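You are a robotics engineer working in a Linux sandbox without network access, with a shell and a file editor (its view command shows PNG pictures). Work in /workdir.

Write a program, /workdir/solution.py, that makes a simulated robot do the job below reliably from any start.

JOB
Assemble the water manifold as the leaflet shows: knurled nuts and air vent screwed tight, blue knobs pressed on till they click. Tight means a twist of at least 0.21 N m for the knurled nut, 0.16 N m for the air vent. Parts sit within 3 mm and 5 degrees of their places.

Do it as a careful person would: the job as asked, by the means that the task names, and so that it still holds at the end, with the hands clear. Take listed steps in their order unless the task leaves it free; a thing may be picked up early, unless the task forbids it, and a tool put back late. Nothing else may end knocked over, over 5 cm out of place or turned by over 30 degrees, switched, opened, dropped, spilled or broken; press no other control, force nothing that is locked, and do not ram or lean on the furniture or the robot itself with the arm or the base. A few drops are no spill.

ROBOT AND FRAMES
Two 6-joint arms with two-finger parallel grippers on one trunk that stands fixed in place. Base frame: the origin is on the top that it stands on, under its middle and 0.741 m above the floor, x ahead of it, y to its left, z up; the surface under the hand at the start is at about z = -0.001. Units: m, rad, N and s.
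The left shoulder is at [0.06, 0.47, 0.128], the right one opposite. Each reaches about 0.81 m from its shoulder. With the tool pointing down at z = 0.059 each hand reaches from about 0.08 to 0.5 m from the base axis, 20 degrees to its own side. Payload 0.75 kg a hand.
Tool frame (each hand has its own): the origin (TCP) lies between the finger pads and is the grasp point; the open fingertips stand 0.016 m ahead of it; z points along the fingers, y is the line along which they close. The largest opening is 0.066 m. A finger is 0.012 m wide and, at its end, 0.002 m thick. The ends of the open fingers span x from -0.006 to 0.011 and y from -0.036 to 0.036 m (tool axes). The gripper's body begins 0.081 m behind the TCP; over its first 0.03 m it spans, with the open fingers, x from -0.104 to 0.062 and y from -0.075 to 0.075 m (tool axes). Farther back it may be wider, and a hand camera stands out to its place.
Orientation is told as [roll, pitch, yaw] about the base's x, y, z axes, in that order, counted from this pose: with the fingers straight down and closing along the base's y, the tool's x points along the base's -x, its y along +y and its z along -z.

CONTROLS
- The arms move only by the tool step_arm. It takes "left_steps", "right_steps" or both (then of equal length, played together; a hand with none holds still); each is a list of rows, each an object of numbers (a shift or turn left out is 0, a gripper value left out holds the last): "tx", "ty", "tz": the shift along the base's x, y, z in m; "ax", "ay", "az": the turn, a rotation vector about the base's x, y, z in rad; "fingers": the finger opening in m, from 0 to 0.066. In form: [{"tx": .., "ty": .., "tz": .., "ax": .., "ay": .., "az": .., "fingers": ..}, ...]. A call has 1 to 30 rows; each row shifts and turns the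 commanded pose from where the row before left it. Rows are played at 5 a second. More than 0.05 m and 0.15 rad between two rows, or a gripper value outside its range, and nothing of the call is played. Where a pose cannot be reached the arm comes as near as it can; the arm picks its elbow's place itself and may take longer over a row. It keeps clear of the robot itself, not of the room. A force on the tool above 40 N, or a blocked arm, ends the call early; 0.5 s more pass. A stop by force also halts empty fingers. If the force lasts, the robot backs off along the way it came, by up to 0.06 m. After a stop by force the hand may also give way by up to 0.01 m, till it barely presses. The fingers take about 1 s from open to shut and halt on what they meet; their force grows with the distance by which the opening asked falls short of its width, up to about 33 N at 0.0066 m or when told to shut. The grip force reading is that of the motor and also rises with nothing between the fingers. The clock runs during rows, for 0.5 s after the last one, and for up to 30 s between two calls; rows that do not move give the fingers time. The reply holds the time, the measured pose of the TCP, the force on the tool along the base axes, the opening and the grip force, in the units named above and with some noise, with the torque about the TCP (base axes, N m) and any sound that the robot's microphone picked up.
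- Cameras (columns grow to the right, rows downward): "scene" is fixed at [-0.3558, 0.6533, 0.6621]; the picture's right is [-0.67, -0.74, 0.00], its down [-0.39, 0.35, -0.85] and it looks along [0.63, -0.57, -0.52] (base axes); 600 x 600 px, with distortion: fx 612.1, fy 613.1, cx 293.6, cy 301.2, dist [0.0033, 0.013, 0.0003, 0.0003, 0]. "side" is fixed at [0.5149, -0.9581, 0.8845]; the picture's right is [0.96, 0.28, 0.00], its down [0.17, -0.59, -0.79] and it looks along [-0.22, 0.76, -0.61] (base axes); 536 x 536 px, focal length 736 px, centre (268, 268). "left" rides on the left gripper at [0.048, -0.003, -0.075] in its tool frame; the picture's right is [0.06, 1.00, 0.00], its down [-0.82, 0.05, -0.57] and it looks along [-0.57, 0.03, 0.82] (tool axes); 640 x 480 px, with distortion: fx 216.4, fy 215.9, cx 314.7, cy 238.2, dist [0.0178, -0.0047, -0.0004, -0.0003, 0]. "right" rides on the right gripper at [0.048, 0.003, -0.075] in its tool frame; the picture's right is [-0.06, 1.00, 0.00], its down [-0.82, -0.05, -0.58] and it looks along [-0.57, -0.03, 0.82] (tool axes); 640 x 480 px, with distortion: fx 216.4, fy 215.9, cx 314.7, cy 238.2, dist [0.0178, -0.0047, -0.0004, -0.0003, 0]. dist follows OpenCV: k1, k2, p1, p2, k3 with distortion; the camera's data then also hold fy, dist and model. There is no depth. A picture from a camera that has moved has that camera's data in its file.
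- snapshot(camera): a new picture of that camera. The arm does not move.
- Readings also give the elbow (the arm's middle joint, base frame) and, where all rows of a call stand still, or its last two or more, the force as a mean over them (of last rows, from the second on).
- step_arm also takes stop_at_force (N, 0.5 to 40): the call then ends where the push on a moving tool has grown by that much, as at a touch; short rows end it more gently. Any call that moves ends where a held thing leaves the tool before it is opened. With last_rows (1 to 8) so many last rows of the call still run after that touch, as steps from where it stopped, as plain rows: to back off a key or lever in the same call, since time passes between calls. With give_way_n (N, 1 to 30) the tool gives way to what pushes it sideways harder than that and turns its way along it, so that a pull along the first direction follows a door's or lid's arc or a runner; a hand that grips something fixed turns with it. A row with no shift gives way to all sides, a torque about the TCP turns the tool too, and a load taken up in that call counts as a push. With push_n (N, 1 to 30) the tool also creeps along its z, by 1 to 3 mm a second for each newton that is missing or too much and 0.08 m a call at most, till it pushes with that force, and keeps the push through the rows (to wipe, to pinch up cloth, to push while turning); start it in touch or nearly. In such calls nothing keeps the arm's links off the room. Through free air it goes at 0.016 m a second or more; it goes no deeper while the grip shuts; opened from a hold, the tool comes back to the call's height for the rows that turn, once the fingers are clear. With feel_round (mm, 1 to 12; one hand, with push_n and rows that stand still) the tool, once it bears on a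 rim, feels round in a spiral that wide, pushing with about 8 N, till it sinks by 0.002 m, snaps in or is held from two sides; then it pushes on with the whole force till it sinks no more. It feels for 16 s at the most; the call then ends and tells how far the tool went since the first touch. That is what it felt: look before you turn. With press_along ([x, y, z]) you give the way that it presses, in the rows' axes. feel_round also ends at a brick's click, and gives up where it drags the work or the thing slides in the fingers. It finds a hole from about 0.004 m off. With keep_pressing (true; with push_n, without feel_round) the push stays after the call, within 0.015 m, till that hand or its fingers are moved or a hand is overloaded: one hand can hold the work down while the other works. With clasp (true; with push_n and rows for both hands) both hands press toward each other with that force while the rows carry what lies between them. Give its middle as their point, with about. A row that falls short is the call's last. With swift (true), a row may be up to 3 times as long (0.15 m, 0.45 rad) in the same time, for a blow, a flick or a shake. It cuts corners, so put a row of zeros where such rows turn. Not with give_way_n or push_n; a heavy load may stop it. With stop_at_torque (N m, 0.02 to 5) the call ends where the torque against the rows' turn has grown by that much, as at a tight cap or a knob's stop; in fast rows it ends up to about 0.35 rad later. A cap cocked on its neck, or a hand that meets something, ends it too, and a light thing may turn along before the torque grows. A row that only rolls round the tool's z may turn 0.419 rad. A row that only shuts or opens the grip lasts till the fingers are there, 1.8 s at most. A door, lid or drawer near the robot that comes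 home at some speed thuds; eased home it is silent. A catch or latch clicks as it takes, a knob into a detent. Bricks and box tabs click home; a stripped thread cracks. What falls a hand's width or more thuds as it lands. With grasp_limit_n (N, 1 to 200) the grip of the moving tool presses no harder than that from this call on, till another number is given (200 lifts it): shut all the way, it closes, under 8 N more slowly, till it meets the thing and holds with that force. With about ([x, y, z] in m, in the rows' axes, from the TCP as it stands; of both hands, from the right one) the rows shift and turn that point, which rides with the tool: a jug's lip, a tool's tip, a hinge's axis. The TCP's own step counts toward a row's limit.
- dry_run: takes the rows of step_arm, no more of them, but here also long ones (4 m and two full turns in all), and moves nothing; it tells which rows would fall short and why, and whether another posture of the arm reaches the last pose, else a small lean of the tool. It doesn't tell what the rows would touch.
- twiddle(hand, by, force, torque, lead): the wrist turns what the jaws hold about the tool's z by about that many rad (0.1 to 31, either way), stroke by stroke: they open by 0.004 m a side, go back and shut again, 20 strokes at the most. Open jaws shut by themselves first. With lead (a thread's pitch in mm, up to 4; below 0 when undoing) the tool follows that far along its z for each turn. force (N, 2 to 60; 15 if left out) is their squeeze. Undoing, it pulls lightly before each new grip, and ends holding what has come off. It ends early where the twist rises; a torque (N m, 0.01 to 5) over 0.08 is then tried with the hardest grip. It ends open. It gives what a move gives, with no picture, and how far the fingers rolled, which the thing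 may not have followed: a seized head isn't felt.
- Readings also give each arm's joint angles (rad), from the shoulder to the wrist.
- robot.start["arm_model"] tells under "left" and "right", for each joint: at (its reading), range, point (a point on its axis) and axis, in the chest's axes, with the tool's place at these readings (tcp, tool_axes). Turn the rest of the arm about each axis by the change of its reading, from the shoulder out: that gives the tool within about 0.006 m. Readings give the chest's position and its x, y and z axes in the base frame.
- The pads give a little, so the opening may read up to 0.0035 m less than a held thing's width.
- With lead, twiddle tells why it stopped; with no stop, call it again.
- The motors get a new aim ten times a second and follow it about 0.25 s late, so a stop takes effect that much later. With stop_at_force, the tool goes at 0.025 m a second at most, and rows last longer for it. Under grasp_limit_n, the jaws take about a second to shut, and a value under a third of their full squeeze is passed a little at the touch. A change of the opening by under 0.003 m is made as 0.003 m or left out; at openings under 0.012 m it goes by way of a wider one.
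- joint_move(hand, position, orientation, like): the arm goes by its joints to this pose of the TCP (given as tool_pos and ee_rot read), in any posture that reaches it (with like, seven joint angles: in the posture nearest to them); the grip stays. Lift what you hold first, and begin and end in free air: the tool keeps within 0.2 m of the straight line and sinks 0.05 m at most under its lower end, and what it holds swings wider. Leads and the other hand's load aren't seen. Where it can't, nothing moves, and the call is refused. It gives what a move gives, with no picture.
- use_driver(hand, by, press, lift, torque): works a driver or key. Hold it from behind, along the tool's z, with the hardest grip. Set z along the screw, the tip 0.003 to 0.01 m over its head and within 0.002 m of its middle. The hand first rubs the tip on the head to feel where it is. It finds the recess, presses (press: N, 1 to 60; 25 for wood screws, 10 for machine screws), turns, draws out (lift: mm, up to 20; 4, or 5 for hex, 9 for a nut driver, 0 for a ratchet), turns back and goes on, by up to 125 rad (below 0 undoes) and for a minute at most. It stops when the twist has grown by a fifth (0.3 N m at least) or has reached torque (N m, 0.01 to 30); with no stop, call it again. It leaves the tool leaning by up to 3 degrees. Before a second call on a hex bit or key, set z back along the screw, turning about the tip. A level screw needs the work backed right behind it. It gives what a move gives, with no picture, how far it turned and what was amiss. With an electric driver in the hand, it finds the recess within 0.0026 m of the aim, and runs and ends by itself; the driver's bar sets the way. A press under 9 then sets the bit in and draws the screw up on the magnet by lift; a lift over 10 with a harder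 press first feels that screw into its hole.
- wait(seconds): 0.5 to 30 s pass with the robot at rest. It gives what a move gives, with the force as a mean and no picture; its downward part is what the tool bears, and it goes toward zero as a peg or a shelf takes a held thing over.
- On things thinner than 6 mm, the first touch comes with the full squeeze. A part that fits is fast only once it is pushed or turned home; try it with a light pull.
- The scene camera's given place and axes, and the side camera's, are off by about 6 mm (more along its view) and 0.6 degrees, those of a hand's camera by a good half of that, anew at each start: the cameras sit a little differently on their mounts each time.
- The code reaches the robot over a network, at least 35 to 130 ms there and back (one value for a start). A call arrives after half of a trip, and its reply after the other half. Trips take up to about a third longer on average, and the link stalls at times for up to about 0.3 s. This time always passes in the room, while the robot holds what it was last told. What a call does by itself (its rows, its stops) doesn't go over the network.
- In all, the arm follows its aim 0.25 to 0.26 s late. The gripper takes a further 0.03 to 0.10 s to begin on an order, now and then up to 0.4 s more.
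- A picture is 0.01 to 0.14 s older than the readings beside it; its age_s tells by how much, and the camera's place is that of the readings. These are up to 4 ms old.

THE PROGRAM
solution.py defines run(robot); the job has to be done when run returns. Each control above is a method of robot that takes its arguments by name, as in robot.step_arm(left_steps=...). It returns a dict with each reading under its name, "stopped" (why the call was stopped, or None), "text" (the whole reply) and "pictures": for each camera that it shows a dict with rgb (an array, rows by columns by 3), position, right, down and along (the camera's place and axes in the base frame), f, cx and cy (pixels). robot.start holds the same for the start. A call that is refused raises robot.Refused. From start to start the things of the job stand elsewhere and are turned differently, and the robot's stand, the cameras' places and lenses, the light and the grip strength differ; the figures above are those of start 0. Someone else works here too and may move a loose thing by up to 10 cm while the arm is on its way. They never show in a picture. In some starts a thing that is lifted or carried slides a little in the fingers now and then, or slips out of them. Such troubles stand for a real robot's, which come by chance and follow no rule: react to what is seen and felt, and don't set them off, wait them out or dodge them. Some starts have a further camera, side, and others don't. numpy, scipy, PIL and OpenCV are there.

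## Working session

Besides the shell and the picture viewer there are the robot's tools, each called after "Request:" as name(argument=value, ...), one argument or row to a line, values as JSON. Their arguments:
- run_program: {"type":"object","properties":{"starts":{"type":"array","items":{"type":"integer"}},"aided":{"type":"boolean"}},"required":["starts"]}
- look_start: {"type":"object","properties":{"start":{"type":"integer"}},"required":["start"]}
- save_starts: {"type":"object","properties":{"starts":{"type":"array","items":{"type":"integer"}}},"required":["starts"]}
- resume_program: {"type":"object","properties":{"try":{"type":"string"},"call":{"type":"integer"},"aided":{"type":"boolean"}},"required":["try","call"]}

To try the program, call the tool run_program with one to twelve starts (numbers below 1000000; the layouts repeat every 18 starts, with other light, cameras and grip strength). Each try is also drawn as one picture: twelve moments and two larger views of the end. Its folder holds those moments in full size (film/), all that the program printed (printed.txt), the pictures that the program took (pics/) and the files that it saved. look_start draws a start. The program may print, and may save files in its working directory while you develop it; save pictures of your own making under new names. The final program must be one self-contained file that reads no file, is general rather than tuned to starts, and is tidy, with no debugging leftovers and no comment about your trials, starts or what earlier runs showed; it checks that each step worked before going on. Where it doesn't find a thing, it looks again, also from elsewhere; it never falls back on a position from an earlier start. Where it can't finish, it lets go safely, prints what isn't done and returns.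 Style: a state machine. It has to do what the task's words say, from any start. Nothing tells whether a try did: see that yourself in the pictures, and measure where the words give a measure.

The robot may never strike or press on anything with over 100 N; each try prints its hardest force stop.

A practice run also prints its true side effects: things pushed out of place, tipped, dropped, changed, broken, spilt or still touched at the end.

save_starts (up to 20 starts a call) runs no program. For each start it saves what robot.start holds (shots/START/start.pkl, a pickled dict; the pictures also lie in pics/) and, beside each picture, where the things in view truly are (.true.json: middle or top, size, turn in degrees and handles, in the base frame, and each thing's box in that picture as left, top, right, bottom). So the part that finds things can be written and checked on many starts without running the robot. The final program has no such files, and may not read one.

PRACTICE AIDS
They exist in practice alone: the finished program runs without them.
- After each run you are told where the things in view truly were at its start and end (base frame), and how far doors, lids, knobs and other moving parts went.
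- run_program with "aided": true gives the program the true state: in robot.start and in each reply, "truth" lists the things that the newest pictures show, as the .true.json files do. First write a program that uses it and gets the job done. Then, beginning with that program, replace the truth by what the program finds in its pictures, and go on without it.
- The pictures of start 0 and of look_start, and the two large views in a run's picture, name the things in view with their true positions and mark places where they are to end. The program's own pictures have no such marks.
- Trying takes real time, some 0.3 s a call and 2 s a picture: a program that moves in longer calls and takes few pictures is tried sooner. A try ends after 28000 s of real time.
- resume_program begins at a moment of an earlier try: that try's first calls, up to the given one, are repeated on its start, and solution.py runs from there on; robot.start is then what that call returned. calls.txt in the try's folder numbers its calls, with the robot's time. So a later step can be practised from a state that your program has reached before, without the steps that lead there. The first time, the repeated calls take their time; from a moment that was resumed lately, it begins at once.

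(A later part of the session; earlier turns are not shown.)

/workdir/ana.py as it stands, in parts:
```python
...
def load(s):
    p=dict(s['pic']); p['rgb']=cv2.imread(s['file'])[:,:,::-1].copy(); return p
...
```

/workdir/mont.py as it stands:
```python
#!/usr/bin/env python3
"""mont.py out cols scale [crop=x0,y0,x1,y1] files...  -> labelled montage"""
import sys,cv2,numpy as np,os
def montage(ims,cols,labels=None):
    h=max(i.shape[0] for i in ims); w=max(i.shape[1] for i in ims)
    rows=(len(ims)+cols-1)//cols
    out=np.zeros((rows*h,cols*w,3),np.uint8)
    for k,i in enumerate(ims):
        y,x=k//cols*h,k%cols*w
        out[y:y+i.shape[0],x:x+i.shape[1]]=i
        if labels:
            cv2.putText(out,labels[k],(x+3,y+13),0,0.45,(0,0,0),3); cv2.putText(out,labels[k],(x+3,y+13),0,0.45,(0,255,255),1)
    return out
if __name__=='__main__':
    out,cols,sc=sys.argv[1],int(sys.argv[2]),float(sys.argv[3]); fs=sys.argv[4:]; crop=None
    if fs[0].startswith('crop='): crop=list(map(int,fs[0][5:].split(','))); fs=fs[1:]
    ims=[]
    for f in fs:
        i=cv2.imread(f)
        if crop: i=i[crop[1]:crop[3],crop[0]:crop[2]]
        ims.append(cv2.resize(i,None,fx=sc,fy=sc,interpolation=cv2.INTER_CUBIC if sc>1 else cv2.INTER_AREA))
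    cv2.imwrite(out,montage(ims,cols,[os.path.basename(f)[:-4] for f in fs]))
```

```bash
cd /workdir && cat src/e_arm.py src/f_plan.py
```

```text
from d_parts import *


# ---------------------------------------------------------------- arms

TOOL_DOWN = np.diag([-1.0, 1.0, -1.0])
TIP = 16 * MM
WIDE_OPEN = 66 * MM
JOINTS = [0, 1, 3, 4, 5, 6]
ROW_KEYS = ("tx", "ty", "tz", "ax", "ay", "az")


class Trouble(Exception):
    """A step did not work out."""


class Linkage:
    """Forward and inverse kinematics of one arm in the base frame."""

    def __init__(self, model, chest):
        self.at = np.array(model["at"])[JOINTS]
        self.limits = np.array(model["range"])[JOINTS]
        self.axes = unit(np.array(model["axis"])[JOINTS])
        self.points = np.array(model["point"])[JOINTS] + chest
        self.tool = frame(Rotation.from_matrix(np.array(model["tool_axes"]).T).as_matrix(), model["tcp"] + chest)
        self.shoulder, self.wrist = self.points[1], carry(inverse(self.tool), self.points[4])
        self.span = length(self.points[2] - self.shoulder) + length(self.points[4] - self.points[2])
        self.roll_sign = np.sign(self.axes[5] @ self.tool[:3, 2])

    def motion(self, changes, first=0):
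        """How the links behind some joints move when these turn by the changes."""
        motion = np.eye(4)
        for axis, point, change in zip(self.axes[first:], self.points[first:], changes):
            motion = motion @ frame(origin=point) @ spin(axis, change) @ frame(origin=-point)
        return motion

    def pose(self, q):
        return self.motion((q - self.at).T) @ self.tool

    def rough_solve(self, goal):
        """Joint angles with the elbow up and the wrist unflipped, NaN where the goal is too far."""
        axes = self.axes
        upper, fore = self.points[2] - self.shoulder, self.points[4] - self.points[2]
        reach = goal[..., :3, :3] @ self.wrist + goal[..., :3, 3] - self.shoulder
        waist = angle_about(axes[0], upper + fore, reach)
        reach = np.einsum("...ji,...j->...i", spin(axes[0], waist)[..., :3, :3], reach)
        cosine = ((reach ** 2).sum(-1) - upper @ upper - fore @ fore) / (2 * length(upper) * length(fore))
        bend = angle_about(axes[2], upper, fore)
        elbow = np.sign(bend) * np.arccos(np.clip(cosine, -1, 1)) - bend
        lift = angle_about(axes[1], upper + spin(axes[2], elbow)[..., :3, :3] @ fore, reach)
        rest = inverse(self.motion([waist, lift, elbow])) @ goal @ inverse(self.tool)
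        pointing, bend = rest[..., :3, :3] @ axes[5], angle_about(axes[4], axes[3], axes[5])
        nod = np.sign(bend) * np.arccos(np.clip(pointing @ axes[3], -1, 1)) - bend
        twist = angle_about(axes[3], spin(axes[4], nod)[..., :3, :3] @ axes[5], pointing)
        rest = inverse(self.motion([twist, nod], 3)) @ rest
        roll = angle_about(axes[5], axes[4], rest[..., :3, :3] @ axes[4])
        q = wrap(self.at + np.stack([waist, lift, elbow, twist, nod, roll], -1))
        return np.where((cosine < 0.995)[..., None], q, np.nan)

    def solve(self, goal):
        q = self.rough_solve(goal)
        return q if np.isnan(q).any() else self.rough_solve(goal @ inverse(self.pose(q)) @ goal)

    def allows(self, q, margin):
        return ((q > self.limits[:, 0] + margin) & (q < self.limits[:, 1] - margin)).all(-1)


class Arm:
    """One arm. Its poses are true poses in the board's frame.

    The hand camera's pictures teach it the joints' zero errors, the camera's seat and the places of the
    board and the bar, and its commands lead the joints by the play that their friction takes up.
    """

    PIVOT = np.array([0, 0, 0.1])

    def __init__(self, link, side):
        start = link.robot.start
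        self.link, self.side, self.sign = link, side, 1 if side == "left" else -1
        self.linkage = Linkage(start["arm_model"][side], np.array(start["chest position"]))
        self.aim, self.extra_lead = None, np.zeros((2, 6))
        self.first_mount = inverse(self.linkage.pose(self.q)) @ Picture(start["pictures"][side]).told
        self.first_board = np.eye(4)
        self.errors = np.zeros(21)
        self.doubt = np.diag(np.r_[[0.8 * DEG] * 3, [2.5 * DEG] * 3, [4 * MM] * 3, [0.3 * DEG] * 3,
                                   mm(20, 20, 8), [0.05 * DEG] * 2, 3 * DEG, 1 * MM, 1 * MM, 0.3 * DEG] ** 2)
        self.random = np.random.default_rng(0)

    def reading(self, name):
        return np.array(self.link.reply[f"{self.side}_{name}"])

    def mount_with(self, errors):
        """The camera in the tool's frame."""
        return self.first_mount @ nudged(np.eye(4), errors[6:12])

    def board_with(self, errors):
        """The board in the base frame."""
        return nudged(self.first_board, errors[12:18])

    @staticmethod
    def bar_with(errors):
        """How the bar has moved from its nominal place on the board."""
        return frame(turn(errors[20] * EZ), [BAR_X + errors[18], errors[19], 0]) @ frame(origin=-BAR_X * EX)

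    q = property(lambda self: self.reading("joint angles")[JOINTS])
    opening = property(lambda self: float(self.reading("width")))
    mount = property(lambda self: self.mount_with(self.errors))
    board = property(lambda self: self.board_with(self.errors))
    bar = property(lambda self: self.bar_with(self.errors))
    rolled = property(lambda self: self.q[5] * self.linkage.roll_sign)
    pose = property(lambda self: self.pose_at(self.q))

    def pose_at(self, q):
        return inverse(self.board) @ self.linkage.pose(q + self.errors[:6])

    def rough_joints(self, goals):
        return self.linkage.rough_solve(self.board @ goals) - self.errors[:6]

    def joints_for(self, goals):
        q = self.linkage.solve(self.board @ goals) - self.errors[:6]
        if not self.linkage.allows(q, 0.01).all():
            raise Trouble(f"the {self.side} arm cannot reach there")
        return q

    # ---- seeing

    def tool_in_camera(self, errors):
        return inverse(self.mount_with(errors))

    def board_in_camera(self, errors):
        return self.tool_in_camera(errors) @ inverse(self.linkage.pose(self.q + errors[:6])) @ self.board_with(errors)

    def bar_in_camera(self, errors):
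        return self.board_in_camera(errors) @ self.bar_with(errors)

    def expect(self, seen, noise):
        """What the camera should see, how that follows the errors, and its covariance."""
        guess, base = seen(self.errors), frame(origin=self.PIVOT)
        rates = np.array([gap(base, seen(self.errors + 1e-5 * e) @ inverse(guess) @ base) for e in np.eye(21)]).T * 1e5
        return guess, rates, rates @ self.doubt @ rates.T + noise

    def learn(self, fit, rates, spread):
        gain = self.doubt @ rates.T @ np.linalg.inv(spread)
        left = np.linalg.inv(np.linalg.inv(spread) + fit.evidence)
        self.errors = self.errors + gain @ fit.step
        self.doubt = self.doubt - gain @ (spread - left) @ gain.T

    def doubt_bar(self, shift):
        self.doubt[18:, 18:] += np.diag([shift, shift, shift / 0.15]) ** 2

    def expect_bar(self, bar):
        """Takes over a place of the bar that differs from its own belief."""
        errors = np.r_[(carry(bar, BAR_X * EX) - BAR_X * EX)[:2], turn_of(bar[:3, :3])[2]]
        if length((errors - self.errors[18:]) * [1, 1, 0.15]) > 5 * MM:
            self.errors = np.r_[self.errors[:18], errors]
            self.doubt_bar(6 * MM)

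    def see_fingers(self, picture):
        """Finds the camera's seat from the fingers' outline."""
        guess, rates, spread = self.expect(self.tool_in_camera, spread_of(0.25 * MM, 0.1 * DEG))
        starts = [guess] + [shifted(guess, sign * 4 * MM * e) for e in np.eye(3) for sign in (-1, 1)]
        fit = max((Fit(picture, finger_shape(self.opening), guess, np.linalg.inv(spread), self.PIVOT, start=start,
                       reaches=(16, 10, 6, 3, 2)) for start in starts), key=lambda f: f.count)
        if fit.score > 0.6:
            self.learn(fit, rates, spread)
        return fit.score > 0.6

    def see(self, picture, shape, seen, others, least=40):
        """Fits the board or the bar to the picture and learns from it; the fit, or None if it is poor."""
        guess, rates, spread = self.expect(seen, spread_of(0.5 * MM, 0.12 * DEG))
        starts = [guess]
        if np.trace(spread[:3, :3]) > (5 * MM) ** 2:
            if shape is BOARD:
                return None
            starts += [search_bench(picture, guess, 2 * spread, self.PIVOT, self.random) for _ in range(3)]
        fit = max((Fit(picture, shape, guess, np.linalg.inv(spread), self.PIVOT,
                       [(carry(start, a), carry(start, b), r) for a, b, r in others], start, reaches=(7, 4, 2))
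                   for start in starts), key=lambda f: f.count)
        picture.fits.append(fit)  # DEV
        log("  see", self.side, "board" if shape is BOARD else "bar", "%.2f n %d" % (fit.score, fit.count), fmt(fit.step))  # DEV
        if fit.score < 0.5 or fit.count < least:
            return None
        self.learn(fit, rates, spread)
        return fit

    def mask_fingers(self, picture):
        picture.free = picture.outside([carry(inverse(self.mount), hull) for hull in finger_hulls(self.opening)], 3)
        picture.fits = []  # DEV

    def find_board(self, bar):
        """Searches a new picture for the fingers, and for the bar on its board anywhere before the robot."""
        picture, before = self.link.picture(self.side), self.first_board
        if self.see_fingers(picture):
            self.mask_fingers(picture)
            for self.first_board in board_guesses(picture, self.linkage.pose(self.q) @ self.mount):
                if self.see(picture, bar, self.bar_in_camera, (), 150):
                    self.see(picture, BOARD, self.board_in_camera, bar.solids)
                    return True
        self.first_board = before
        return False

    def find_bar(self, bar):
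        """Searches a new picture for a bar that has left its place on the board."""
        picture, before = self.link.picture(self.side), self.errors
        self.mask_fingers(picture)
        for guess in board_guesses(picture, self.board @ self.pose @ self.mount):
            self.expect_bar(inverse(self.board) @ guess)
            if self.see(picture, bar, self.bar_in_camera, (), 150):
                return True
        self.errors = before
        return False

    def look(self, bar, others):
        """A picture that knows its pose, and the bar's place if it shows the bar."""
        picture = self.link.picture(self.side)
        self.mask_fingers(picture)
        fit = self.see(picture, bar, self.bar_in_camera, others)
        self.see(picture, BOARD, self.board_in_camera, others + bar.solids)
        picture.camera = self.pose @ self.mount
        picture.bar = fit and picture.camera @ fit.pose
        return picture

    # ---- moving

    def take_aim(self):
        """Sets the commanded joint angles outright, to those that hold the arm where it is."""
        self.aim, self.link.aimed = self.q + self.leads(self.q).mean(0), self
        pose = self.linkage.pose(self.aim)
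        try:
            self.link.call("joint_move", hand=self.side, position=pose[:3, 3].tolist(),
                           orientation=Rotation.from_matrix(pose[:3, :3] @ TOOL_DOWN).as_euler("xyz").tolist(),
                           like=np.insert(self.aim, 2, 0).tolist())
        except Trouble:
            log("  REFUSED", sys.exc_info()[1])  # DEV
            self.aim = self.q

    def command(self, aims, pace=0.149, **options):
        """Plays commanded joint angles; tells why they were cut short, if they were."""
        poses, rows = self.linkage.pose(np.vstack([self.aim, aims])), []
        for step in map(gap, poses, poses[1:]):
            pieces = int(max(length(step[:3]) / 0.049, length(step[3:]) / pace)) + 1
            rows += [dict(zip(ROW_KEYS, (step / pieces).tolist()))] * pieces
        for first in range(0, len(rows), 30):
            reply = self.link.call("step_arm", **{self.side + "_steps": rows[first:first + 30]}, **options)
            if reply["stopped"] or "out of reach" in reply["text"]:
                self.take_aim()
                return reply["stopped"] or "out of reach"
        self.aim = aims[-1]
        return ""

    def leads(self, q):
        """How far each joint's command has to lead for the joint to turn down, and to turn up."""
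        stretch = length((carry(self.linkage.pose(q), self.linkage.wrist) - self.linkage.shoulder)[:2])
        usual = [[-2.3, -4 - 80 * stretch, -13, -1.5, -3, -2], [2.3, 6.5 - 22 * stretch, 1, 1.5, 3, 2]]
        return np.array(usual) * 1e-3 + self.extra_lead

    def follow(self, path, in_free_air=True):
        """Moves the joints through a list of angles; short moves in free air teach it the leads."""
        if self.link.aimed is not self:
            self.take_aim()
        start = previous = self.q
        lead, last_way, aims = self.aim - start, np.zeros(6), []
        for q in path:
            way = np.sign(q - previous) * (abs(q - previous) > 1e-3)
            lead = np.select([way < 0, way > 0], self.leads(q), lead)
            previous, last_way = np.where(way, q, previous), np.where(way, way, last_way)
            aims.append(q + lead)
        stopped = self.command(aims + aims[-1:])
        if stopped:
            raise Trouble(f"the {self.side} arm did not get through ({stopped})")
        note("move", (self.side, start, path[-1], self.q, self.aim, last_way, len(path), in_free_air, self.extra_lead))  # DEV
        if in_free_air and abs(path[-1] - start).max() < 0.12:
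            learnt = 0.4 * np.clip(path[-1] - self.q, -5e-3, 5e-3) * [last_way < 0, last_way > 0]
            self.extra_lead = np.clip(self.extra_lead + learnt, -0.01, 0.01)

    def swing_to(self, goal):
        change = self.joints_for(goal) - self.q
        self.follow(self.q + np.outer(eased(abs(change).max() / 0.11), change))

    def glide(self, goal, pace=25 * MM, in_free_air=True):
        """Moves the tool straight to the goal, easing in and out."""
        start = self.pose
        step = gap(start, goal)
        count = max(length(step[:3]) / pace, length(step[3:]) / 0.14)
        self.follow(self.joints_for(np.array([nudged(start, step * t) for t in eased(count)])), in_free_air)

    def settle(self, goal, side=0.8 * MM, height=2 * MM):
        """Corrects till the fingertips are that near the goal's, and tells how far they are off sideways.

        The wrist alone takes up small errors.
        """
        tip = frame(origin=TIP * EZ)
        for _ in range(4):
            error = gap(self.pose @ tip, goal @ tip)
            log("    settle", fmt(error))  # DEV
            if abs(error[2]) > height or length(error[3:]) > 1.3 * DEG or length(error[:2]) > 3 * MM:
                self.glide(goal)
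            elif length(error[:2]) > side:
                weights = np.array([1, 1, 0.3, 0.02, 0.02, 0.02])
                rates = np.array([gap(self.pose @ tip, self.pose_at(self.q + 1e-4 * e) @ tip) for e in np.eye(6)[3:]])
                change = np.linalg.lstsq((rates * weights).T * 1e4, error * weights, rcond=None)[0]
< truncated lines 302-320 >
...t, clockwise as the hand sees it; tells why it stopped early, if it did."""
        count = int(abs(by) / pace) + 1
        turns = np.arange(1, count + 1) / count * by * self.linkage.roll_sign
        return self.command(self.aim + np.outer(turns, np.eye(6)[5]), 0.415, **options)

    def grip(self, opening, force=200):
        if abs(opening - self.opening) > 2.5 * MM:
            self.link.call("step_arm", **{self.side + "_steps": [{"fingers": float(opening)}]}, grasp_limit_n=force)


def eased(count):
    """Fractions of a way, gentle at both ends and nowhere farther apart than one in count."""
    t = np.linspace(0, 1, int(1.5 * count) + 2)[1:]
    return t * t * (3 - 2 * t)


class Link:
    """The way to the robot; keeps its latest readings, the sounds it heard, and the arm whose command is known."""

    def __init__(self, robot):
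        self.robot, self.reply, self.heard, self.aimed = robot, robot.start, "", None

    def call(self, name, **arguments):
        try:
            self.reply = getattr(self.robot, name)(**arguments)
        except self.robot.Refused as refusal:
            raise Trouble(f"{name} was refused: {refusal}") from refusal
        self.heard += str(self.reply.get("heard") or "")
        return self.reply

    def picture(self, camera):
        return Picture(self.robot.snapshot(camera=camera)["pictures"][camera])
from e_arm import *


# ---------------------------------------------------------------- planning

HOVER = 60 * MM
PINCH, ROLLING_PINCH = mm(3.2, 0, 12), mm(0, 0, 12)
CELL = 2.5 * MM
CELLS = np.stack(np.meshgrid(np.arange(-0.55, 0.4, CELL), np.arange(-0.7, 0.7, CELL), 0, indexing="ij"), -1)[:, :, 0]
PITCHES = wrap(np.arange(48) * 7.5 * DEG)
AZIMUTHS = np.arange(24) * 15 * DEG
FLANGE_IN_THE_WAY = np.interp(PITCHES / DEG, (-134, -128, -97, 83, 91, 97), (100, 8, 0, 0, 3, 100))


def box_points(low, high):
    axes = [np.linspace(a, b, int((b - a) / 25) + 2) * MM for a, b in zip(low, high)]
    return np.stack(np.meshgrid(*axes), -1).reshape(-1, 3)


HAND_BODY = np.vstack([box_points((-35, -75, -130), (64, 75, -81)), box_points((30, -25, -100), (70, 25, -60)),
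                       box_points((-115, -30, -140), (-30, 30, -85)), box_points((-35, -35, -240), (35, 35, -150))])


def finger_points(opening):
    edges = [((8.7, 0, 16.3), (10, 7, -43)), ((-1.4, 0, 16.4), (-26, 7, -50)), ((8.5, 2.5, 16), (15.5, 20, -21)),
             ((15.5, 20, -21), (27, 40, -50)), ((-1.4, 2.5, 16), (-18, 30, -60)), ((3.5, 2.5, 16), (0, 32, -50))]
    points = np.vstack([mm(*a) + np.outer(np.linspace(0, 1, 10) ** 1.5, mm(*b) - mm(*a)) for a, b in edges])
    return np.vstack([(points + EY * opening / 2) * [1, side, 1] for side in (-1, 1)])


class Relief:
    """How high things stand over each spot of the board's frame."""

    def __init__(self, bench, arms, skip=None):
        x, y, _ = np.moveaxis(CELLS, -1, 0)
        ahead, aside, _ = np.moveaxis(sum(carry(arm.board, CELLS) for arm in arms) / len(arms), -1, 0)
        post, shoulder = np.hypot(ahead, aside), abs(arms[0].linkage.shoulder)
        mount = np.hypot(np.maximum(ahead - shoulder[0], 0), abs(aside) - shoulder[1])
        robot = [(post < 0.057, 0.06), (post < 0.034, 1), (mount < 0.085, 0.2),
                 ((ahead < shoulder[0] + 0.11) & (abs(aside) > shoulder[1] - 0.11), 0.015)]
        room = [(y > -0.04, np.minimum(TABLE_Z + 1.6 * (x - 0.178), 0.27)), (x > 0.24, 0.06),
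                ((x > 0.1) & (y < -0.33), 0.045)]
        self.heights = np.max([ground(CELLS)] + [np.where(at, z, -1) for at, z in robot + room], 0).astype(np.float32)
        rings = [(holder, holder + 5 * MM * EZ, 11 * MM) for holder in HOLDERS]
        for solid in bench.fixed_solids + bench.loose_solids(skip) + rings:
            hull, footprint = hull_of(solid), np.zeros(x.shape, np.uint8)
            cv2.fillConvexPoly(footprint, cv2.convexHull(np.stack(self.cells(hull)[::-1], -1)), 1)
            np.maximum(self.heights, hull[:, 2].max() + 2 * MM, out=self.heights, where=footprint > 0)
        self.grown = {}

    @staticmethod
    def cells(points):
        cells = np.clip((points - CELLS[0, 0])[..., :2] / CELL + 0.5, 0, np.array(CELLS.shape[:2]) - 1).astype(np.int32)
        return cells[..., 0], cells[..., 1]

    def headroom(self, poses, points, margins):
        """For each margin and pose: the least height of the tool's points over what lies within the margin."""
        points = points @ poses[:, :3, :3].transpose(0, 2, 1) + poses[:, None, :3, 3]
        cells = self.cells(points)
        for margin in set(margins) - set(self.grown):
            span = np.arange(-round(margin / CELL), round(margin / CELL) + 1) * CELL
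            self.grown[margin] = cv2.dilate(self.heights, np.uint8(np.hypot(span, span[:, None]) < margin + CELL / 3))
        return np.array([(points[..., 2] - self.grown[margin][cells]).min(1) for margin in margins])

    def crowding(self, poses, points):
        """A cost for bulky or moving points that come near something; 100 and more is too near."""
        return np.array([100, 3, 1]) @ (self.headroom(poses, points, mm(10, 20, 32.5)) < mm(8, 16, 28)[:, None])

    def finger_crowding(self, poses, opening):
        return np.array([100, 3, 1.5, 0.5]) @ (self.headroom(poses, finger_points(opening), mm(2.5, 5, 7.5, 12.5)) < 0)

    def free_spots(self, arms, near, count=4):
        """Flat, open spots that the arms reach, the best first."""
        flat = (self.heights < ground(CELLS) + MM) & (abs(beyond_board(CELLS)) > CELL) & (beyond_board(CELLS) < 0.12)
        room = cv2.distanceTransform(np.uint8(flat & (CELLS[..., 0] < BOARD_HALF[0])), cv2.DIST_L2, 5) * CELL
        cost = 6 * ramp(-room, -0.06, -0.025) + 100 * (room < 0.025) + 2 * np.linalg.norm(CELLS - near, axis=2)
        for arm in arms:
            reach = np.linalg.norm((carry(arm.board, CELLS) - arm.linkage.shoulder)[..., :2], axis=2)
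            cost += 60 * np.maximum(abs(reach - 0.42) - 0.1, 0) + 100 * (reach > 0.565)
        for _ in range(count):
            spot = CELLS[np.unravel_index(cost.argmin(), cost.shape)]
            cost += 1000 * (np.linalg.norm(CELLS - spot, axis=2) < 0.04)
            yield spot


def strain(arm, poses):
    """A cost for awkward postures; 100 and more is out of reach."""
    q = arm.rough_joints(poses)
    wrists = (arm.board @ poses)[:, :3] @ np.r_[arm.linkage.wrist, 1]
    stretch = np.linalg.norm(wrists - arm.linkage.shoulder, axis=1) / arm.linkage.span
    possible = arm.linkage.allows(q, 0.12) & (q[:, 4] > 0.35) & (abs(q[:, 3]) < 2) & (stretch < 0.978)
    possible &= (wrists[:, 0] > 0.1) | (arm.sign * wrists[:, 1] > 0.05)
    return np.where(possible, 0.15 * abs(q[:, 5]) + 0.4 * abs(q[:, 3]) + stretch + 2 * ramp(stretch, 0.93, 0.98), 100)


def tool_on(kind, pitch, pinch=PINCH):
    """The tool's pose in the frame of a part that it pinches at that angle to its axis."""
    off_flange = (kind is INSERT) * 1.3 * MM * pitch ** 2
    return shifted(spin(EY, pitch) @ frame(TOOL_DOWN, -TOOL_DOWN @ pinch), (kind.grip_height + off_flange) * EZ)


class Holds:
    """For each of the PITCHES, the best way for an arm to hold a part where it is: cost, pose and opening."""

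    def __init__(self, arm, relief, bench, part, rise=HOVER, seated=False):
        kind = part.kind
        poses = frame(frames_along(part.axis, EZ + 0.01 * EX), part.middle) @ spin(EZ, AZIMUTHS)[:, None]
        poses = (poses @ np.array([tool_on(kind, pitch) for pitch in PITCHES])).reshape(-1, 4, 4)
        lean = np.arccos(np.clip(-poses[:, 2, 2], -1, 1))
        costs = 100.0 * ((lean > 80 * DEG) | (abs(poses[:, 2, 1]) > 0.27)) + 2.4 * lean ** 2 + 8 * abs(poses[:, 2, 1])
        costs += (kind is INSERT) * np.tile(FLANGE_IN_THE_WAY, len(AZIMUTHS))
        costs -= (not seated) * (np.linalg.norm((poses - arm.pose) * [1, 1, 1, 3], axis=(1, 2)) < 0.33)
        for shunned in bench.shunned:
            costs += 5 * (np.linalg.norm((poses - shunned) * [1, 1, 1, 15], axis=(1, 2)) < 0.6)
        some = costs < 100
        costs[some] += np.maximum(strain(arm, poses[some]), strain(arm, shifted(poses[some], rise * EZ)))
        some, openings = costs < 100, np.zeros(len(poses))
        if some.any():
            choices = np.maximum(kind.grip_width + mm(18, 10), 2 * kind.radius + 3 * MM)
            lacking = MM - relief.headroom(poses[some], finger_points(choices[1]), [2.5 * MM])[0]
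            tools = poses[some] = shifted(poses[some], np.outer(np.clip(lacking, 0, 3 * MM), EZ))
            tightness = np.array([relief.finger_crowding(tools, opening) for opening in choices]) + [[0], [1]]
            openings[some] = choices[tightness.argmin(0)]
            eyes = tools[:, :3] @ arm.mount[:, 3] + rise * EZ
            costs[some] += tightness.min(0) + relief.crowding(tools, HAND_BODY)
            if seated:
                bearing = unit((eyes - part.middle)[:, :2])
                costs[some] += abs(bearing[:, 1]) + 0.3 * bearing[:, 0] + 3 * (eyes[:, 2] < 0.14)
            else:
                top = part.middle + kind.height / 2 * part.axis
                costs[some] += 4 * hidden(eyes, part.middle, bench.fixed_solids, 3 * MM)
                costs[some] += hidden(2 * top - eyes, top, bench.fixed_solids, 5 * MM)
                costs[some] += relief.finger_crowding(shifted(tools, (rise - 10 * MM) * EZ), WIDE_OPEN)
        best = costs.reshape(len(AZIMUTHS), -1).argmin(0) * len(PITCHES) + np.arange(len(PITCHES))
        self.part, self.costs, self.poses, self.openings = part, costs[best], poses[best], openings[best]


class Move:
    """The best way to take a part by one set of holds and to leave it by another, on a seat or aside."""

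    def __init__(self, arm, taking, leaving, seat=None):
        askew = abs(PITCHES) > DEG
        costs = taking.costs + leaving.costs + 2.5 * askew
        if seat and not (seat.kind.tall and taking.part.tilt > 45 * DEG):
            costs = costs + 100 * askew
        k = costs.argmin()
        self.arm, self.seat, self.cost, self.pitch = arm, seat, costs[k], PITCHES[k]
        self.part, self.grasp, self.opening = taking.part, taking.poses[k], taking.openings[k]
        self.goal, self.release, self.release_opening = leaving.part, leaving.poses[k], leaving.openings[k]
        self.taking = taking

    def holds_with(self, held):
        """The holds that are left with the part so between the fingers."""
        nearest = np.argmax([tool_on(held.kind, pitch)[2, :3] @ held.axis for pitch in PITCHES])
        holds = copy(self.taking)
        holds.costs = np.where(PITCHES == PITCHES[nearest], 0, 100)
        holds.poses, holds.openings = [self.grasp] * len(PITCHES), [self.opening] * len(PITCHES)
        return {self.arm: holds}

    def turn_back(self):
        """Makes the move end where it began."""
        self.seat, self.goal, self.release, self.release_opening = None, self.part, self.grasp, self.opening


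def cheapest(moves):
    return min((move for move in moves if move and move.cost < 100), key=lambda move: move.cost, default=None)


class Planner:
    """Works out how one loose part gets to one of the seats."""

    def __init__(self, bench, arms, part, seats):
        self.bench, self.arms, self.part = bench, arms, part
        self.relief = Relief(bench, arms, skip=part)
        kind = part.kind
        rise = kind.clear_z + 12 * MM - kind.loose_z
        self.seatings = [(arm, seat, Holds(arm, self.relief, bench, bench.at_level(seat, kind.loose_z), rise, True))
                         for arm in arms for seat in seats]
        self.seatings = [seating for seating in self.seatings if seating[2].costs[0] < 100]

    def holds(self, part):
        return {arm: Holds(arm, self.relief, self.bench, part) for arm in self.arms}

    def straight(self, holds):
        return cheapest(Move(arm, holds[arm], leaving, seat) for arm, seat, leaving in self.seatings)

    def aside(self, holds):
        """The best move to a free spot from which the part gets on more easily."""
        kind, moves = self.part.kind, []
        takers = [arm for arm in holds if holds[arm].costs.min() < 100]
        fitter = min(self.seatings, key=lambda seating: seating[2].costs[0], default=self.arms)[0]
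        arms = [fitter] if fitter in takers else self.arms
        for tilt in (kind.stances if kind.tall else (0, 15, 38, 97.5))[int(self.part.tilt > 45 * DEG):]:
            for spot in self.relief.free_spots(arms, self.part.middle):
                for axis in tilted_axes(tilt * DEG, 8):
                    there = self.holds(Part(kind, kind.rest(spot[None], axis[None])[0], axis))
                    move, onward = cheapest(Move(arm, holds[arm], there[arm]) for arm in takers), self.straight(there)
                    if move:
                        move.cost += 2 + min(onward.cost if onward else 40, 40)
                        moves.append(move)
            if cheapest(moves):
                break
        return cheapest(moves)

    def best_move(self):
        """Its rank puts awkward parts first, while the ports around are still bare."""
        holds = self.holds(self.part)
        move = self.straight(holds)
        if not move or move.cost > 12:
            move = cheapest([move, self.aside(holds)])
        if move:
            awkward = all(hold.costs[0] >= 100 for hold in holds.values())
            move.rank = (not awkward, awkward and move.seat is not None, move.cost)
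        return move


def route(arm, relief, goal, load):
    """Joint angles along a clear way to the goal; load holds points of what the tool carries."""
    start, end = arm.q, arm.joints_for(goal)
    hub = arm.linkage.solve(frame(TOOL_DOWN, [0.23, arm.sign * 0.2, 0.16]))
    points, best = np.vstack([HAND_BODY, finger_points(arm.opening), *load]), (np.inf, None)
    for lift in (0, 0.06, 0.12, 0.2, 0.3, 0.45):
        for place in (None, start, end, hub):
            wrist_turn = [] if place is None else [np.r_[place[:3], start[3:]], np.r_[place[:3], end[3:]]]
            stops = [start] + [q - lift * np.eye(6)[1] for q in [start] + wrist_turn + [end]] + [end]
            path = np.vstack([a + np.outer(eased(length((b - a) / [0.08, 0.08, 0.1, 0.14, 0.14, 0.14])), b - a)
                              for a, b in zip(stops, stops[1:]) if length(b - a) > 0] + [end])
            cost = len(path) + 3 * relief.crowding(arm.pose_at(path), points).sum()
            best = min(best, (cost, path), key=lambda pair: pair[0])
    log("  route", len(best[1]), "crowd", (best[0] - len(best[1])) // 3)  # DEV
    return best[1]


def rolling_range(arm, relief):
    """How far the hand can roll either way where it stands, as the first and the last reading."""
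    rolls = np.linspace(-2.7, 2.7, 55)
    poses = arm.pose @ spin(EZ, rolls - arm.rolled)
    blocked = rolls[relief.crowding(poses, HAND_BODY) >= 100]
    return (max(blocked[blocked < arm.rolled] + 0.2, default=rolls[0]),
            min(blocked[blocked > arm.rolled] - 0.2, default=rolls[-1]))
```

```bash
cd /workdir && cat src/c_vision.py; head -30 runs/023_start39/dev.txt; ls runs/023_start39 runs/023_start39/pics | head -40; ls runs/023_start39/dbg | head
```

```text
from b_things import *


# ---------------------------------------------------------------- pictures

class Picture:
    """One picture with its lens; points are given in the camera's own frame."""

    def __init__(self, data):
        self.rgb = np.asarray(data["rgb"], np.float32) / 255
        self.height, self.width = self.rgb.shape[:2]
        self.focal = np.array([data["f"], data.get("fy", data["f"])], float)
        self.centre = np.array([data["cx"], data["cy"]], float) - 0.4
        self.dist = np.array(data.get("dist", np.zeros(5)), float)
        axes = Rotation.from_matrix(np.c_[data["right"], data["down"], data["along"]]).as_matrix()
        self.told = frame(axes, data["position"])
        self.free = np.ones(self.rgb.shape[:2], np.float32)
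        self.smooth = cv2.GaussianBlur(self.rgb, (0, 0), 0.7)
        self.contrast = self.smooth @ np.float32([[0.3, 0.6, 0.1], [0.5, -0.5, 0], [0.45, 0.45, -0.9]]).T

    def project(self, points):
        depth = np.maximum(points[..., 2], 1e-3)
        x, y = points[..., 0] / depth, points[..., 1] / depth
        k1, k2, p1, p2 = self.dist[:4]
        rr = np.minimum(x * x + y * y, 4.5)
        gain = 1 + k1 * rr + k2 * rr * rr + np.clip(2 * p1 * y + 2 * p2 * x, -0.02, 0.02)
        return np.stack([x * gain + p2 * rr, y * gain + p1 * rr], -1) * self.focal + self.centre

    def rays(self, pixels):
        pixels = np.asarray(pixels, float)
        rays = np.concatenate([(pixels - self.centre) / self.focal, np.ones(pixels.shape[:-1] + (1,))], -1)
        for _ in range(4):
            rays[..., :2] += (pixels - self.project(rays)) / self.focal
        return rays

    def outside(self, hulls, margin):
        """A map that is 0 where these convex bodies show, or within that many pixels, and 1 elsewhere."""
        covered = np.zeros(self.free.shape, np.uint8)
        for hull in hulls:
            if hull[:, 2].min() > 0:
                cv2.fillConvexPoly(covered, cv2.convexHull(np.round(self.project(hull)).astype(np.int32)), 1)
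        return np.float32(1) - cv2.dilate(covered, np.ones((2 * margin + 1,) * 2))

    @staticmethod
    def sample(image, pixels):
        """The image's values at the pixels, zero outside of it."""
        flat = np.clip(pixels, -9, 9999).astype(np.float32).reshape(-1, 2)
        padded = np.zeros(((len(flat) // 512 + 1) * 512, 2), np.float32)
        padded[:len(flat)] = flat
        values = cv2.remap(image, padded.reshape(-1, 512, 2), None, cv2.INTER_LINEAR)
        return values.reshape((-1,) + image.shape[2:])[:len(flat)].reshape(pixels.shape[:-1] + image.shape[2:])

    @cached_property
    def colours(self):
        """Maps from 0 to 1 of how brassy, blue, red, colourless, light and grey each pixel is."""
        rgb = cv2.GaussianBlur(self.rgb, (0, 0), 1.0)
        few = rgb[::4, ::4].reshape(-1, 3)
        middling = np.vstack([few[(few.min(1) > 0.15) & (few.max(1) < 0.97)], np.ones(3, np.float32)])
        rgb = rgb / np.median(middling / middling[:, 1:2], axis=0) / np.float32(np.percentile(few[:, 1], 95))
        r, g, b = cv2.split(rgb)
        top, low = rgb.max(2) + 0.06, rgb.min(2)
        plain = 1 - ramp(1 - (low + 0.06) / top, 0.25, 0.4)
        yellowish = ramp((g - b) / np.maximum(r - b, 0.01), 0.3, 0.42)
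        return {"brass": ramp((np.minimum(r, 1.5 * g) - b) / top, 0.15, 0.35) * yellowish,
                "blue": ramp((b - r) / top, 0.25, 0.4) * ramp((b - g) / top, 0.06, 0.16),
                "red": ramp((r - g) / top, 0.2, 0.35) * (1 - yellowish),
                "plain": plain, "light": plain * ramp(g, 0.62, 0.8),
                "grey": plain * ramp(g, 0.12, 0.22) * (1 - ramp(g, 0.62, 0.8))}

    def steps_across(self, pixels, normals, reach, keep=3):
        """Offsets and strengths of the strongest colour steps along each normal."""
        offsets = np.arange(-reach - 1.5, reach + 1.6, 0.5)
        line = pixels[:, None] + offsets[:, None] * normals[:, None]
        along = (normals[:, ::-1] * [1, -1])[:, None]
        profile = sum(self.sample(self.contrast, line + k * along) for k in (-1, 0, 1)) / 3
        slope = np.linalg.norm(profile[:, 2:] - profile[:, :-2], axis=2)
        before, here, after = slope[:, :-2], slope[:, 1:-1], slope[:, 2:]
        usable = self.sample(self.free, line[:, 2:-2]) > 0.99
        peaks = np.where((here > before) & (here >= after) & usable, here, 0)
        place = offsets[2:-2] + 0.25 * np.clip((after - before) / np.maximum(2 * here - before - after, 1e-9), -1, 1)
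        best = np.argsort(-peaks, axis=1)[:, :keep]
        return np.take_along_axis(place, best, 1), np.take_along_axis(peaks, best, 1)


def ramp(x, low, high):
    return np.clip((x - low) / (high - low), 0, 1)


class Match:
    """The edges of a shape at a pose in the camera's frame, with the picture's steps near them."""

    def __init__(self, picture, shape, pose, reach, others=(), spacing=3.0):
        back = inverse(pose)
        others = [(carry(back, a), carry(back, b), r) for a, b, r in others]
        local, tangents, weights = shape.edges(back[:3, 3], spacing / picture.focal[0], others)
        points = carry(pose, local)
        pixels = picture.project(points)
        usable = (picture.sample(picture.free, pixels) > 0.99) & (points[:, 2] > 0.01)
        usable &= (pixels > 3).all(1) & (pixels < [picture.width - 4, picture.height - 4]).all(1)
        self.local, self.points = local[usable], points[usable]
        self.pixels, self.weights = pixels[usable], weights[usable]
        slopes = np.stack([picture.project(self.points + 1e-6 * e) - self.pixels for e in np.eye(3)], -1) * 1e6
        way = unit(np.einsum("nij,nj->ni", slopes, tangents[usable] @ pose[:3, :3].T))
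        self.normals = way[:, ::-1] * [1, -1]
        self.pull = np.einsum("ni,nij->nj", self.normals, slopes)
        self.offsets, strength = picture.steps_across(self.pixels, self.normals, reach)
        self.belief = ramp(strength, 0.012, 0.07)

    def rates(self, pivot):
        """Pixels that each edge moves for a shift, and for a turn about the pivot."""
        return np.c_[self.pull, np.cross(self.points - pivot, self.pull)]

    def nearest(self, moved, blur):
        """The likeliest step for each edge after it moved, and how well it agrees."""
        fit = self.belief * np.exp(-0.5 * ((self.offsets - moved[:, None]) / blur) ** 2)
        rows, best = np.arange(len(fit)), fit.argmax(1)
        return self.offsets[rows, best], fit[rows, best]


class Fit:
    """Fits a shape's pose in the camera's frame to a picture's edges.

    The guess is believed with the given information matrix, which counts shifts and turns about the
    pivot in the camera's axes.
    """

    def __init__(self, picture, shape, guess, information, pivot, others=(), start=None,
                 reaches=(8, 4, 2), spacing=3.0):
        base = frame(origin=pivot)
        relative = inverse(base) @ guess
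        step = np.zeros(6) if start is None else gap(base, start @ inverse(relative))
        self.score, self.count, self.evidence = 0.0, 0, np.zeros((6, 6))
        for reach in reaches:
            self.match = match = Match(picture, shape, nudged(base, step) @ relative, reach, others, spacing)
            if len(match.pixels) < 8:
                self.score = 0.0
                break
            rates, change = match.rates(pivot + step[:3]), np.zeros(6)
            for blur in np.geomspace(0.6 * reach, max(0.2 * reach, 0.55), 6):
                offsets, agree = match.nearest(rates @ change, blur)
                weighted = rates.T * (agree * match.weights / max(blur, 1.0) ** 2)
                self.evidence = weighted @ rates
                change = np.linalg.solve(self.evidence + information, weighted @ offsets - information @ step)
            step = step + change
            agree = match.nearest(rates @ change, 0.8)[1] * match.weights
            self.score, self.count = agree.sum() / match.weights.sum(), agree.sum()
        self.step, self.pose, self.surprise = step, nudged(base, step) @ relative, step @ information @ step


def bench_cues(colours, eye):
    """Points of the board's frame, each set with a map of how well a pixel suits it."""
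    bar = [mm(-70 + x, y, 33) for y in range(-148, 150, 8) for x in (-8, 8)]
    bar += [port - mm(30, 0, 36) for port in VALVE_PORTS] * 4
    flat = mm(*[(x, y, 0) for x in np.linspace(-170, 170, 26) for y in np.linspace(-310, 310, 47)])
    flat = flat[~hidden(flat, eye, BAR.solids, 2 * MM)]
    beyond = (abs(flat[:, :2]) - BOARD_HALF).max(1)
    telling = (beyond > -25 * MM) | hidden(flat, eye, BAR.solids, 20 * MM)
    return [(np.array(bar), 6 * colours["brass"] - 4.8),
            (flat[(beyond < 0) & telling], colours["grey"] - colours["light"] - colours["brass"] - 0.6),
            (flat[beyond > 0], colours["light"] - colours["grey"] - 0.6)]


def search_bench(picture, guess, spread, pivot, random):
    """The board's rough pose in the camera's frame, by colours, from a guess with that covariance."""
    cues = bench_cues(picture.colours, inverse(guess)[:3, 3])
    middle, scatter, information = np.zeros(6), spread, np.linalg.inv(spread)
    for blur in (8, 6, 5, 4, 3, 2, 2):
        steps = random.multivariate_normal(middle, scatter, 400)
        score = -0.5 * (steps @ information * steps).sum(1)
        for points, suits in cues:
            moved = (carry(guess, points) - pivot) @ turn(steps[:, 3:]).transpose(0, 2, 1) + pivot + steps[:, None, :3]
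            score += picture.sample(cv2.GaussianBlur(suits * picture.free, (0, 0), blur), picture.project(moved)).sum(1)
        best = steps[np.argsort(-score)[:40]]
        scatter, middle = (best - middle).T @ (best - middle) / len(best), best.mean(0)
    return nudged(frame(origin=pivot), middle) @ frame(origin=-pivot) @ guess


def board_guesses(picture, camera):
    """Rough poses of the board in the base frame, from the largest patch of brass before the robot."""
    grid = np.stack(np.meshgrid(np.arange(0.03, 0.5, 0.004), np.arange(-0.36, 0.36, 0.004), 0.04), -1)[:, :, 0]
    brass = picture.sample(picture.colours["brass"] * picture.free, picture.project(carry(inverse(camera), grid)))
    count, labels = cv2.connectedComponents(cv2.morphologyEx(np.uint8(brass > 0.5), cv2.MORPH_CLOSE, np.ones((6, 2))))
    if count < 2:
        return []
    patch = grid[labels == 1 + np.bincount(labels.ravel())[1:].argmax()]
    along = np.linalg.svd(patch - patch.mean(0), full_matrices=False)[2][0]
    turned = spin(EZ, angle_about(EZ, EY, along * np.sign(along[1])))
    x, y, _ = carry(inverse(turned), patch).T
    return [turned @ frame(origin=[np.median(x) - BAR_X, middle, 0])
            for middle in ((y.min() + y.max()) / 2, y.min() + BAR_HALF, y.max() - BAR_HALF)]


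def spread_of(shift, tilt):
    """Covariance of a pose with these standard deviations (one value or three each)."""
    return np.diag(np.r_[np.broadcast_to(shift, 3), np.broadcast_to(tilt, 3)] ** 2)
0 == ORIENT t0 real 0 cpu 0
11 TROUBLE the right hand does not see the manifold
11 == ORIENT t14 real 12 cpu 0
22 TROUBLE the right hand does not see the manifold
22 == ORIENT t26 real 23 cpu 1
33 TROUBLE the right hand does not see the manifold
33 == ORIENT t38 real 34 cpu 1
44 TROUBLE the right hand does not see the manifold
44 == ORIENT t49 real 44 cpu 2
55 TROUBLE the right hand does not see the manifold
55 == ORIENT t61 real 55 cpu 2
66 TROUBLE the right hand does not see the manifold
66 == ORIENT t72 real 67 cpu 3
77 TROUBLE the right hand does not see the manifold
77 == ORIENT t84 real 79 cpu 3
88 TROUBLE the right hand does not see the manifold
88 == ORIENT t95 real 89 cpu 4
99 TROUBLE the right hand does not see the manifold
99 == RETREAT t107 real 100 cpu 4
99   route 26 crowd 0
runs/023_start39:
calls.txt
dev.txt
film
film.png
log.pkl
pics
printed.txt
solution.py

runs/023_start39/pics:
000_left.json
000_left.png
000_right.json
000_right.png
000_scene.json
000_scene.png
000_side.json
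000_side.png
006_right.json
006_right.png
009_right.json
009_right.png
011_right.json
011_right.png
013_right.json
013_right.png
019_right.json
019_right.png
022_right.json
022_right.png
024_right.json
024_right.png
026_right.json
026_right.png
032_right.json
032_right.png
035_right.json
035_right.png
037_right.jsonls: cannot access 'runs/023_start39/dbg': No such file or directory
```

```bash
cd /workdir && python3 mont.py v/a.png 2 1 runs/023_start39/pics/006_right.png runs/023_start39/pics/009_right.png runs/023_start39/pics/000_left.png runs/023_start39/pics/000_right.png; cat exp/off.py
```

```text
import sys; sys.path.insert(0,'/workdir')
from sol_dev import *
import ana, sol_dev
class Fake:
    def __init__(s,d):
        s.start,s.shots=ana.shots(d)
        for c in s.start['pictures']: s.start['pictures'][c]['rgb']=np.zeros((9,9,3),np.uint8)
        s.link=Link(s); s.arms={h:Arm(s.link,h) for h in('left','right')}
    def at(s,k):
        s.k=k; sh=s.shots[k]; s.link.reply=sh['state']; return s.arms[sh['cam']]
    def snapshot(s,camera): return {'pictures':{camera:ana.load(s.shots[s.k])}}
def truths(start,T=None):
    B=ana.board_true(start['truth']); out=[]
    for t in (T or start['truth']):
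        k=[k for k in KINDS if k.name==t['name']]
        if k: out.append((k[0],carry(inverse(B),t['centre']),t.get('tilt') or 0,t))
    return out
def views(d):
    start,shots=ana.shots(d); notes={n:data for n,name,tag,data in ana.readlog(d) if name=='note' and tag=='cam'}
    for s in shots:
        if s['n'] in notes:
            side,cam,mount=notes[s['n']][:3]; p=Picture(ana.load(s)); p.camera=cam; p.fits=[]; p.n=s['n']; p.bar=None; p.truth=s['truth']
            p.free=p.outside([carry(inverse(mount),h) for h in finger_hulls(s['state'][side+'_width'])],3); yield start,p
def grid(ims,cols,path):
    ims=list(ims); ims+=[ims[0]*0]*(-len(ims)%cols); cv2.imwrite(path,np.vstack([np.hstack(ims[i:i+cols]) for i in range(0,len(ims),cols)]))
```

View /workdir/v/a.png

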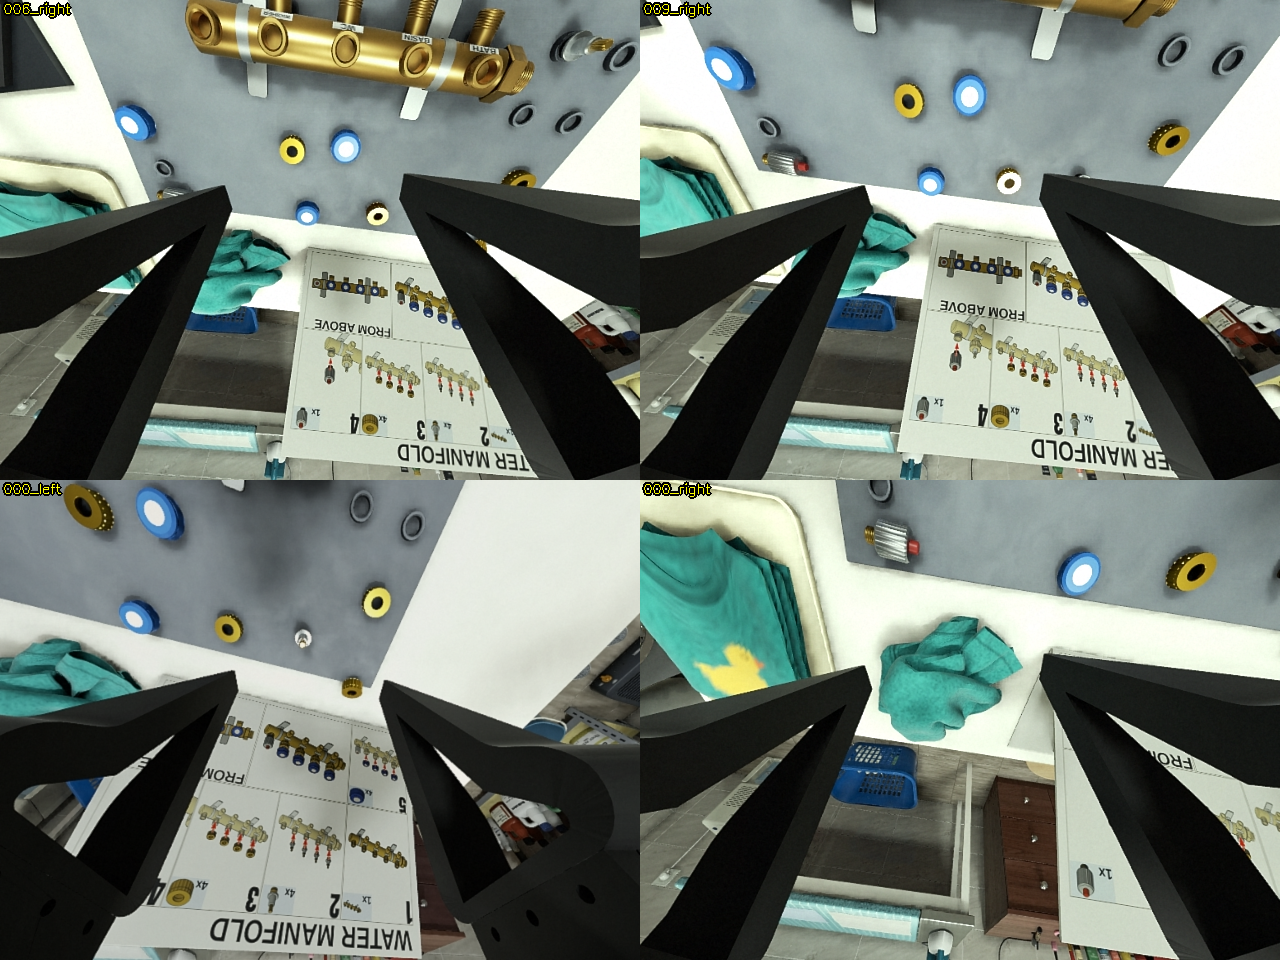

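```bash
cd /workdir && cat runs/023_start39/pics/000_right.json; echo; cat runs/023_start39/pics/000_left.json; echo; python3 - <<'E'
import glob,json
seen=set()
for f in sorted(glob.glob('runs/*/pics/000_right.json')+glob.glob('shots/*/pics/000_right.json')):
    s=f.split('/')[1].split('start')[-1]
    if s in seen: continue
    seen.add(s)
    a=json.load(open(f)); b=json.load(open(f.replace('right','left')))
    print(s, round(a.get('f',0)), round(b.get('f',0)), end=' | ')
E
```

```text
{"position": [0.3113, -0.21, 0.3099], "right": [0.0595, 0.9982, -0.0082], "down": [0.8221, -0.0443, 0.5675], "along": [0.5662, -0.0405, -0.8233], "f": 216.4, "cx": 314.7, "cy": 238.2, "fy": 215.9, "dist": [0.0178, -0.0047, -0.0004, -0.0003, 0], "model": "radial", "age_s": 0.053}
{"position": [0.2899, 0.1078, 0.3073], "right": [-0.0578, 0.9983, 0.0113], "down": [0.8215, 0.0411, 0.5688], "along": [0.5673, 0.0421, -0.8224], "f": 216.4, "cx": 314.7, "cy": 238.2, "fy": 215.9, "dist": [0.0178, -0.0047, -0.0004, -0.0003, 0], "model": "radial", "age_s": 0.049}
10 216 216 | 0 216 216 | 2 216 216 | 1 216 216 | 13 216 216 | 14 216 216 | 5 216 216 | 16 216 216 | 4 216 216 | 18 216 216 | 20 216 216 | 21 216 216 | 23 216 216 | 24 216 216 | 28 216 216 | 29 216 216 | 30 216 216 | 31 216 216 | 32 216 216 | 36 216 216 | 38 216 216 | 40 216 216 | 41 216 216 | 43 216 216 | 48 216 216 | 11 216 216 | 6 216 216 | 8 216 216 | 9 216 216 | 39 216 216 | 42 216 216 | 47 216 216 | 50 216 216 | 51 216 216 | 52 216 216 | 53 216 216 | 56 216 216 | 59 216 216 | 66 216 216 | 12 216 216 | 15 216 216 | 17 216 216 | 3 216 216 | 7 216 216 | 
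```

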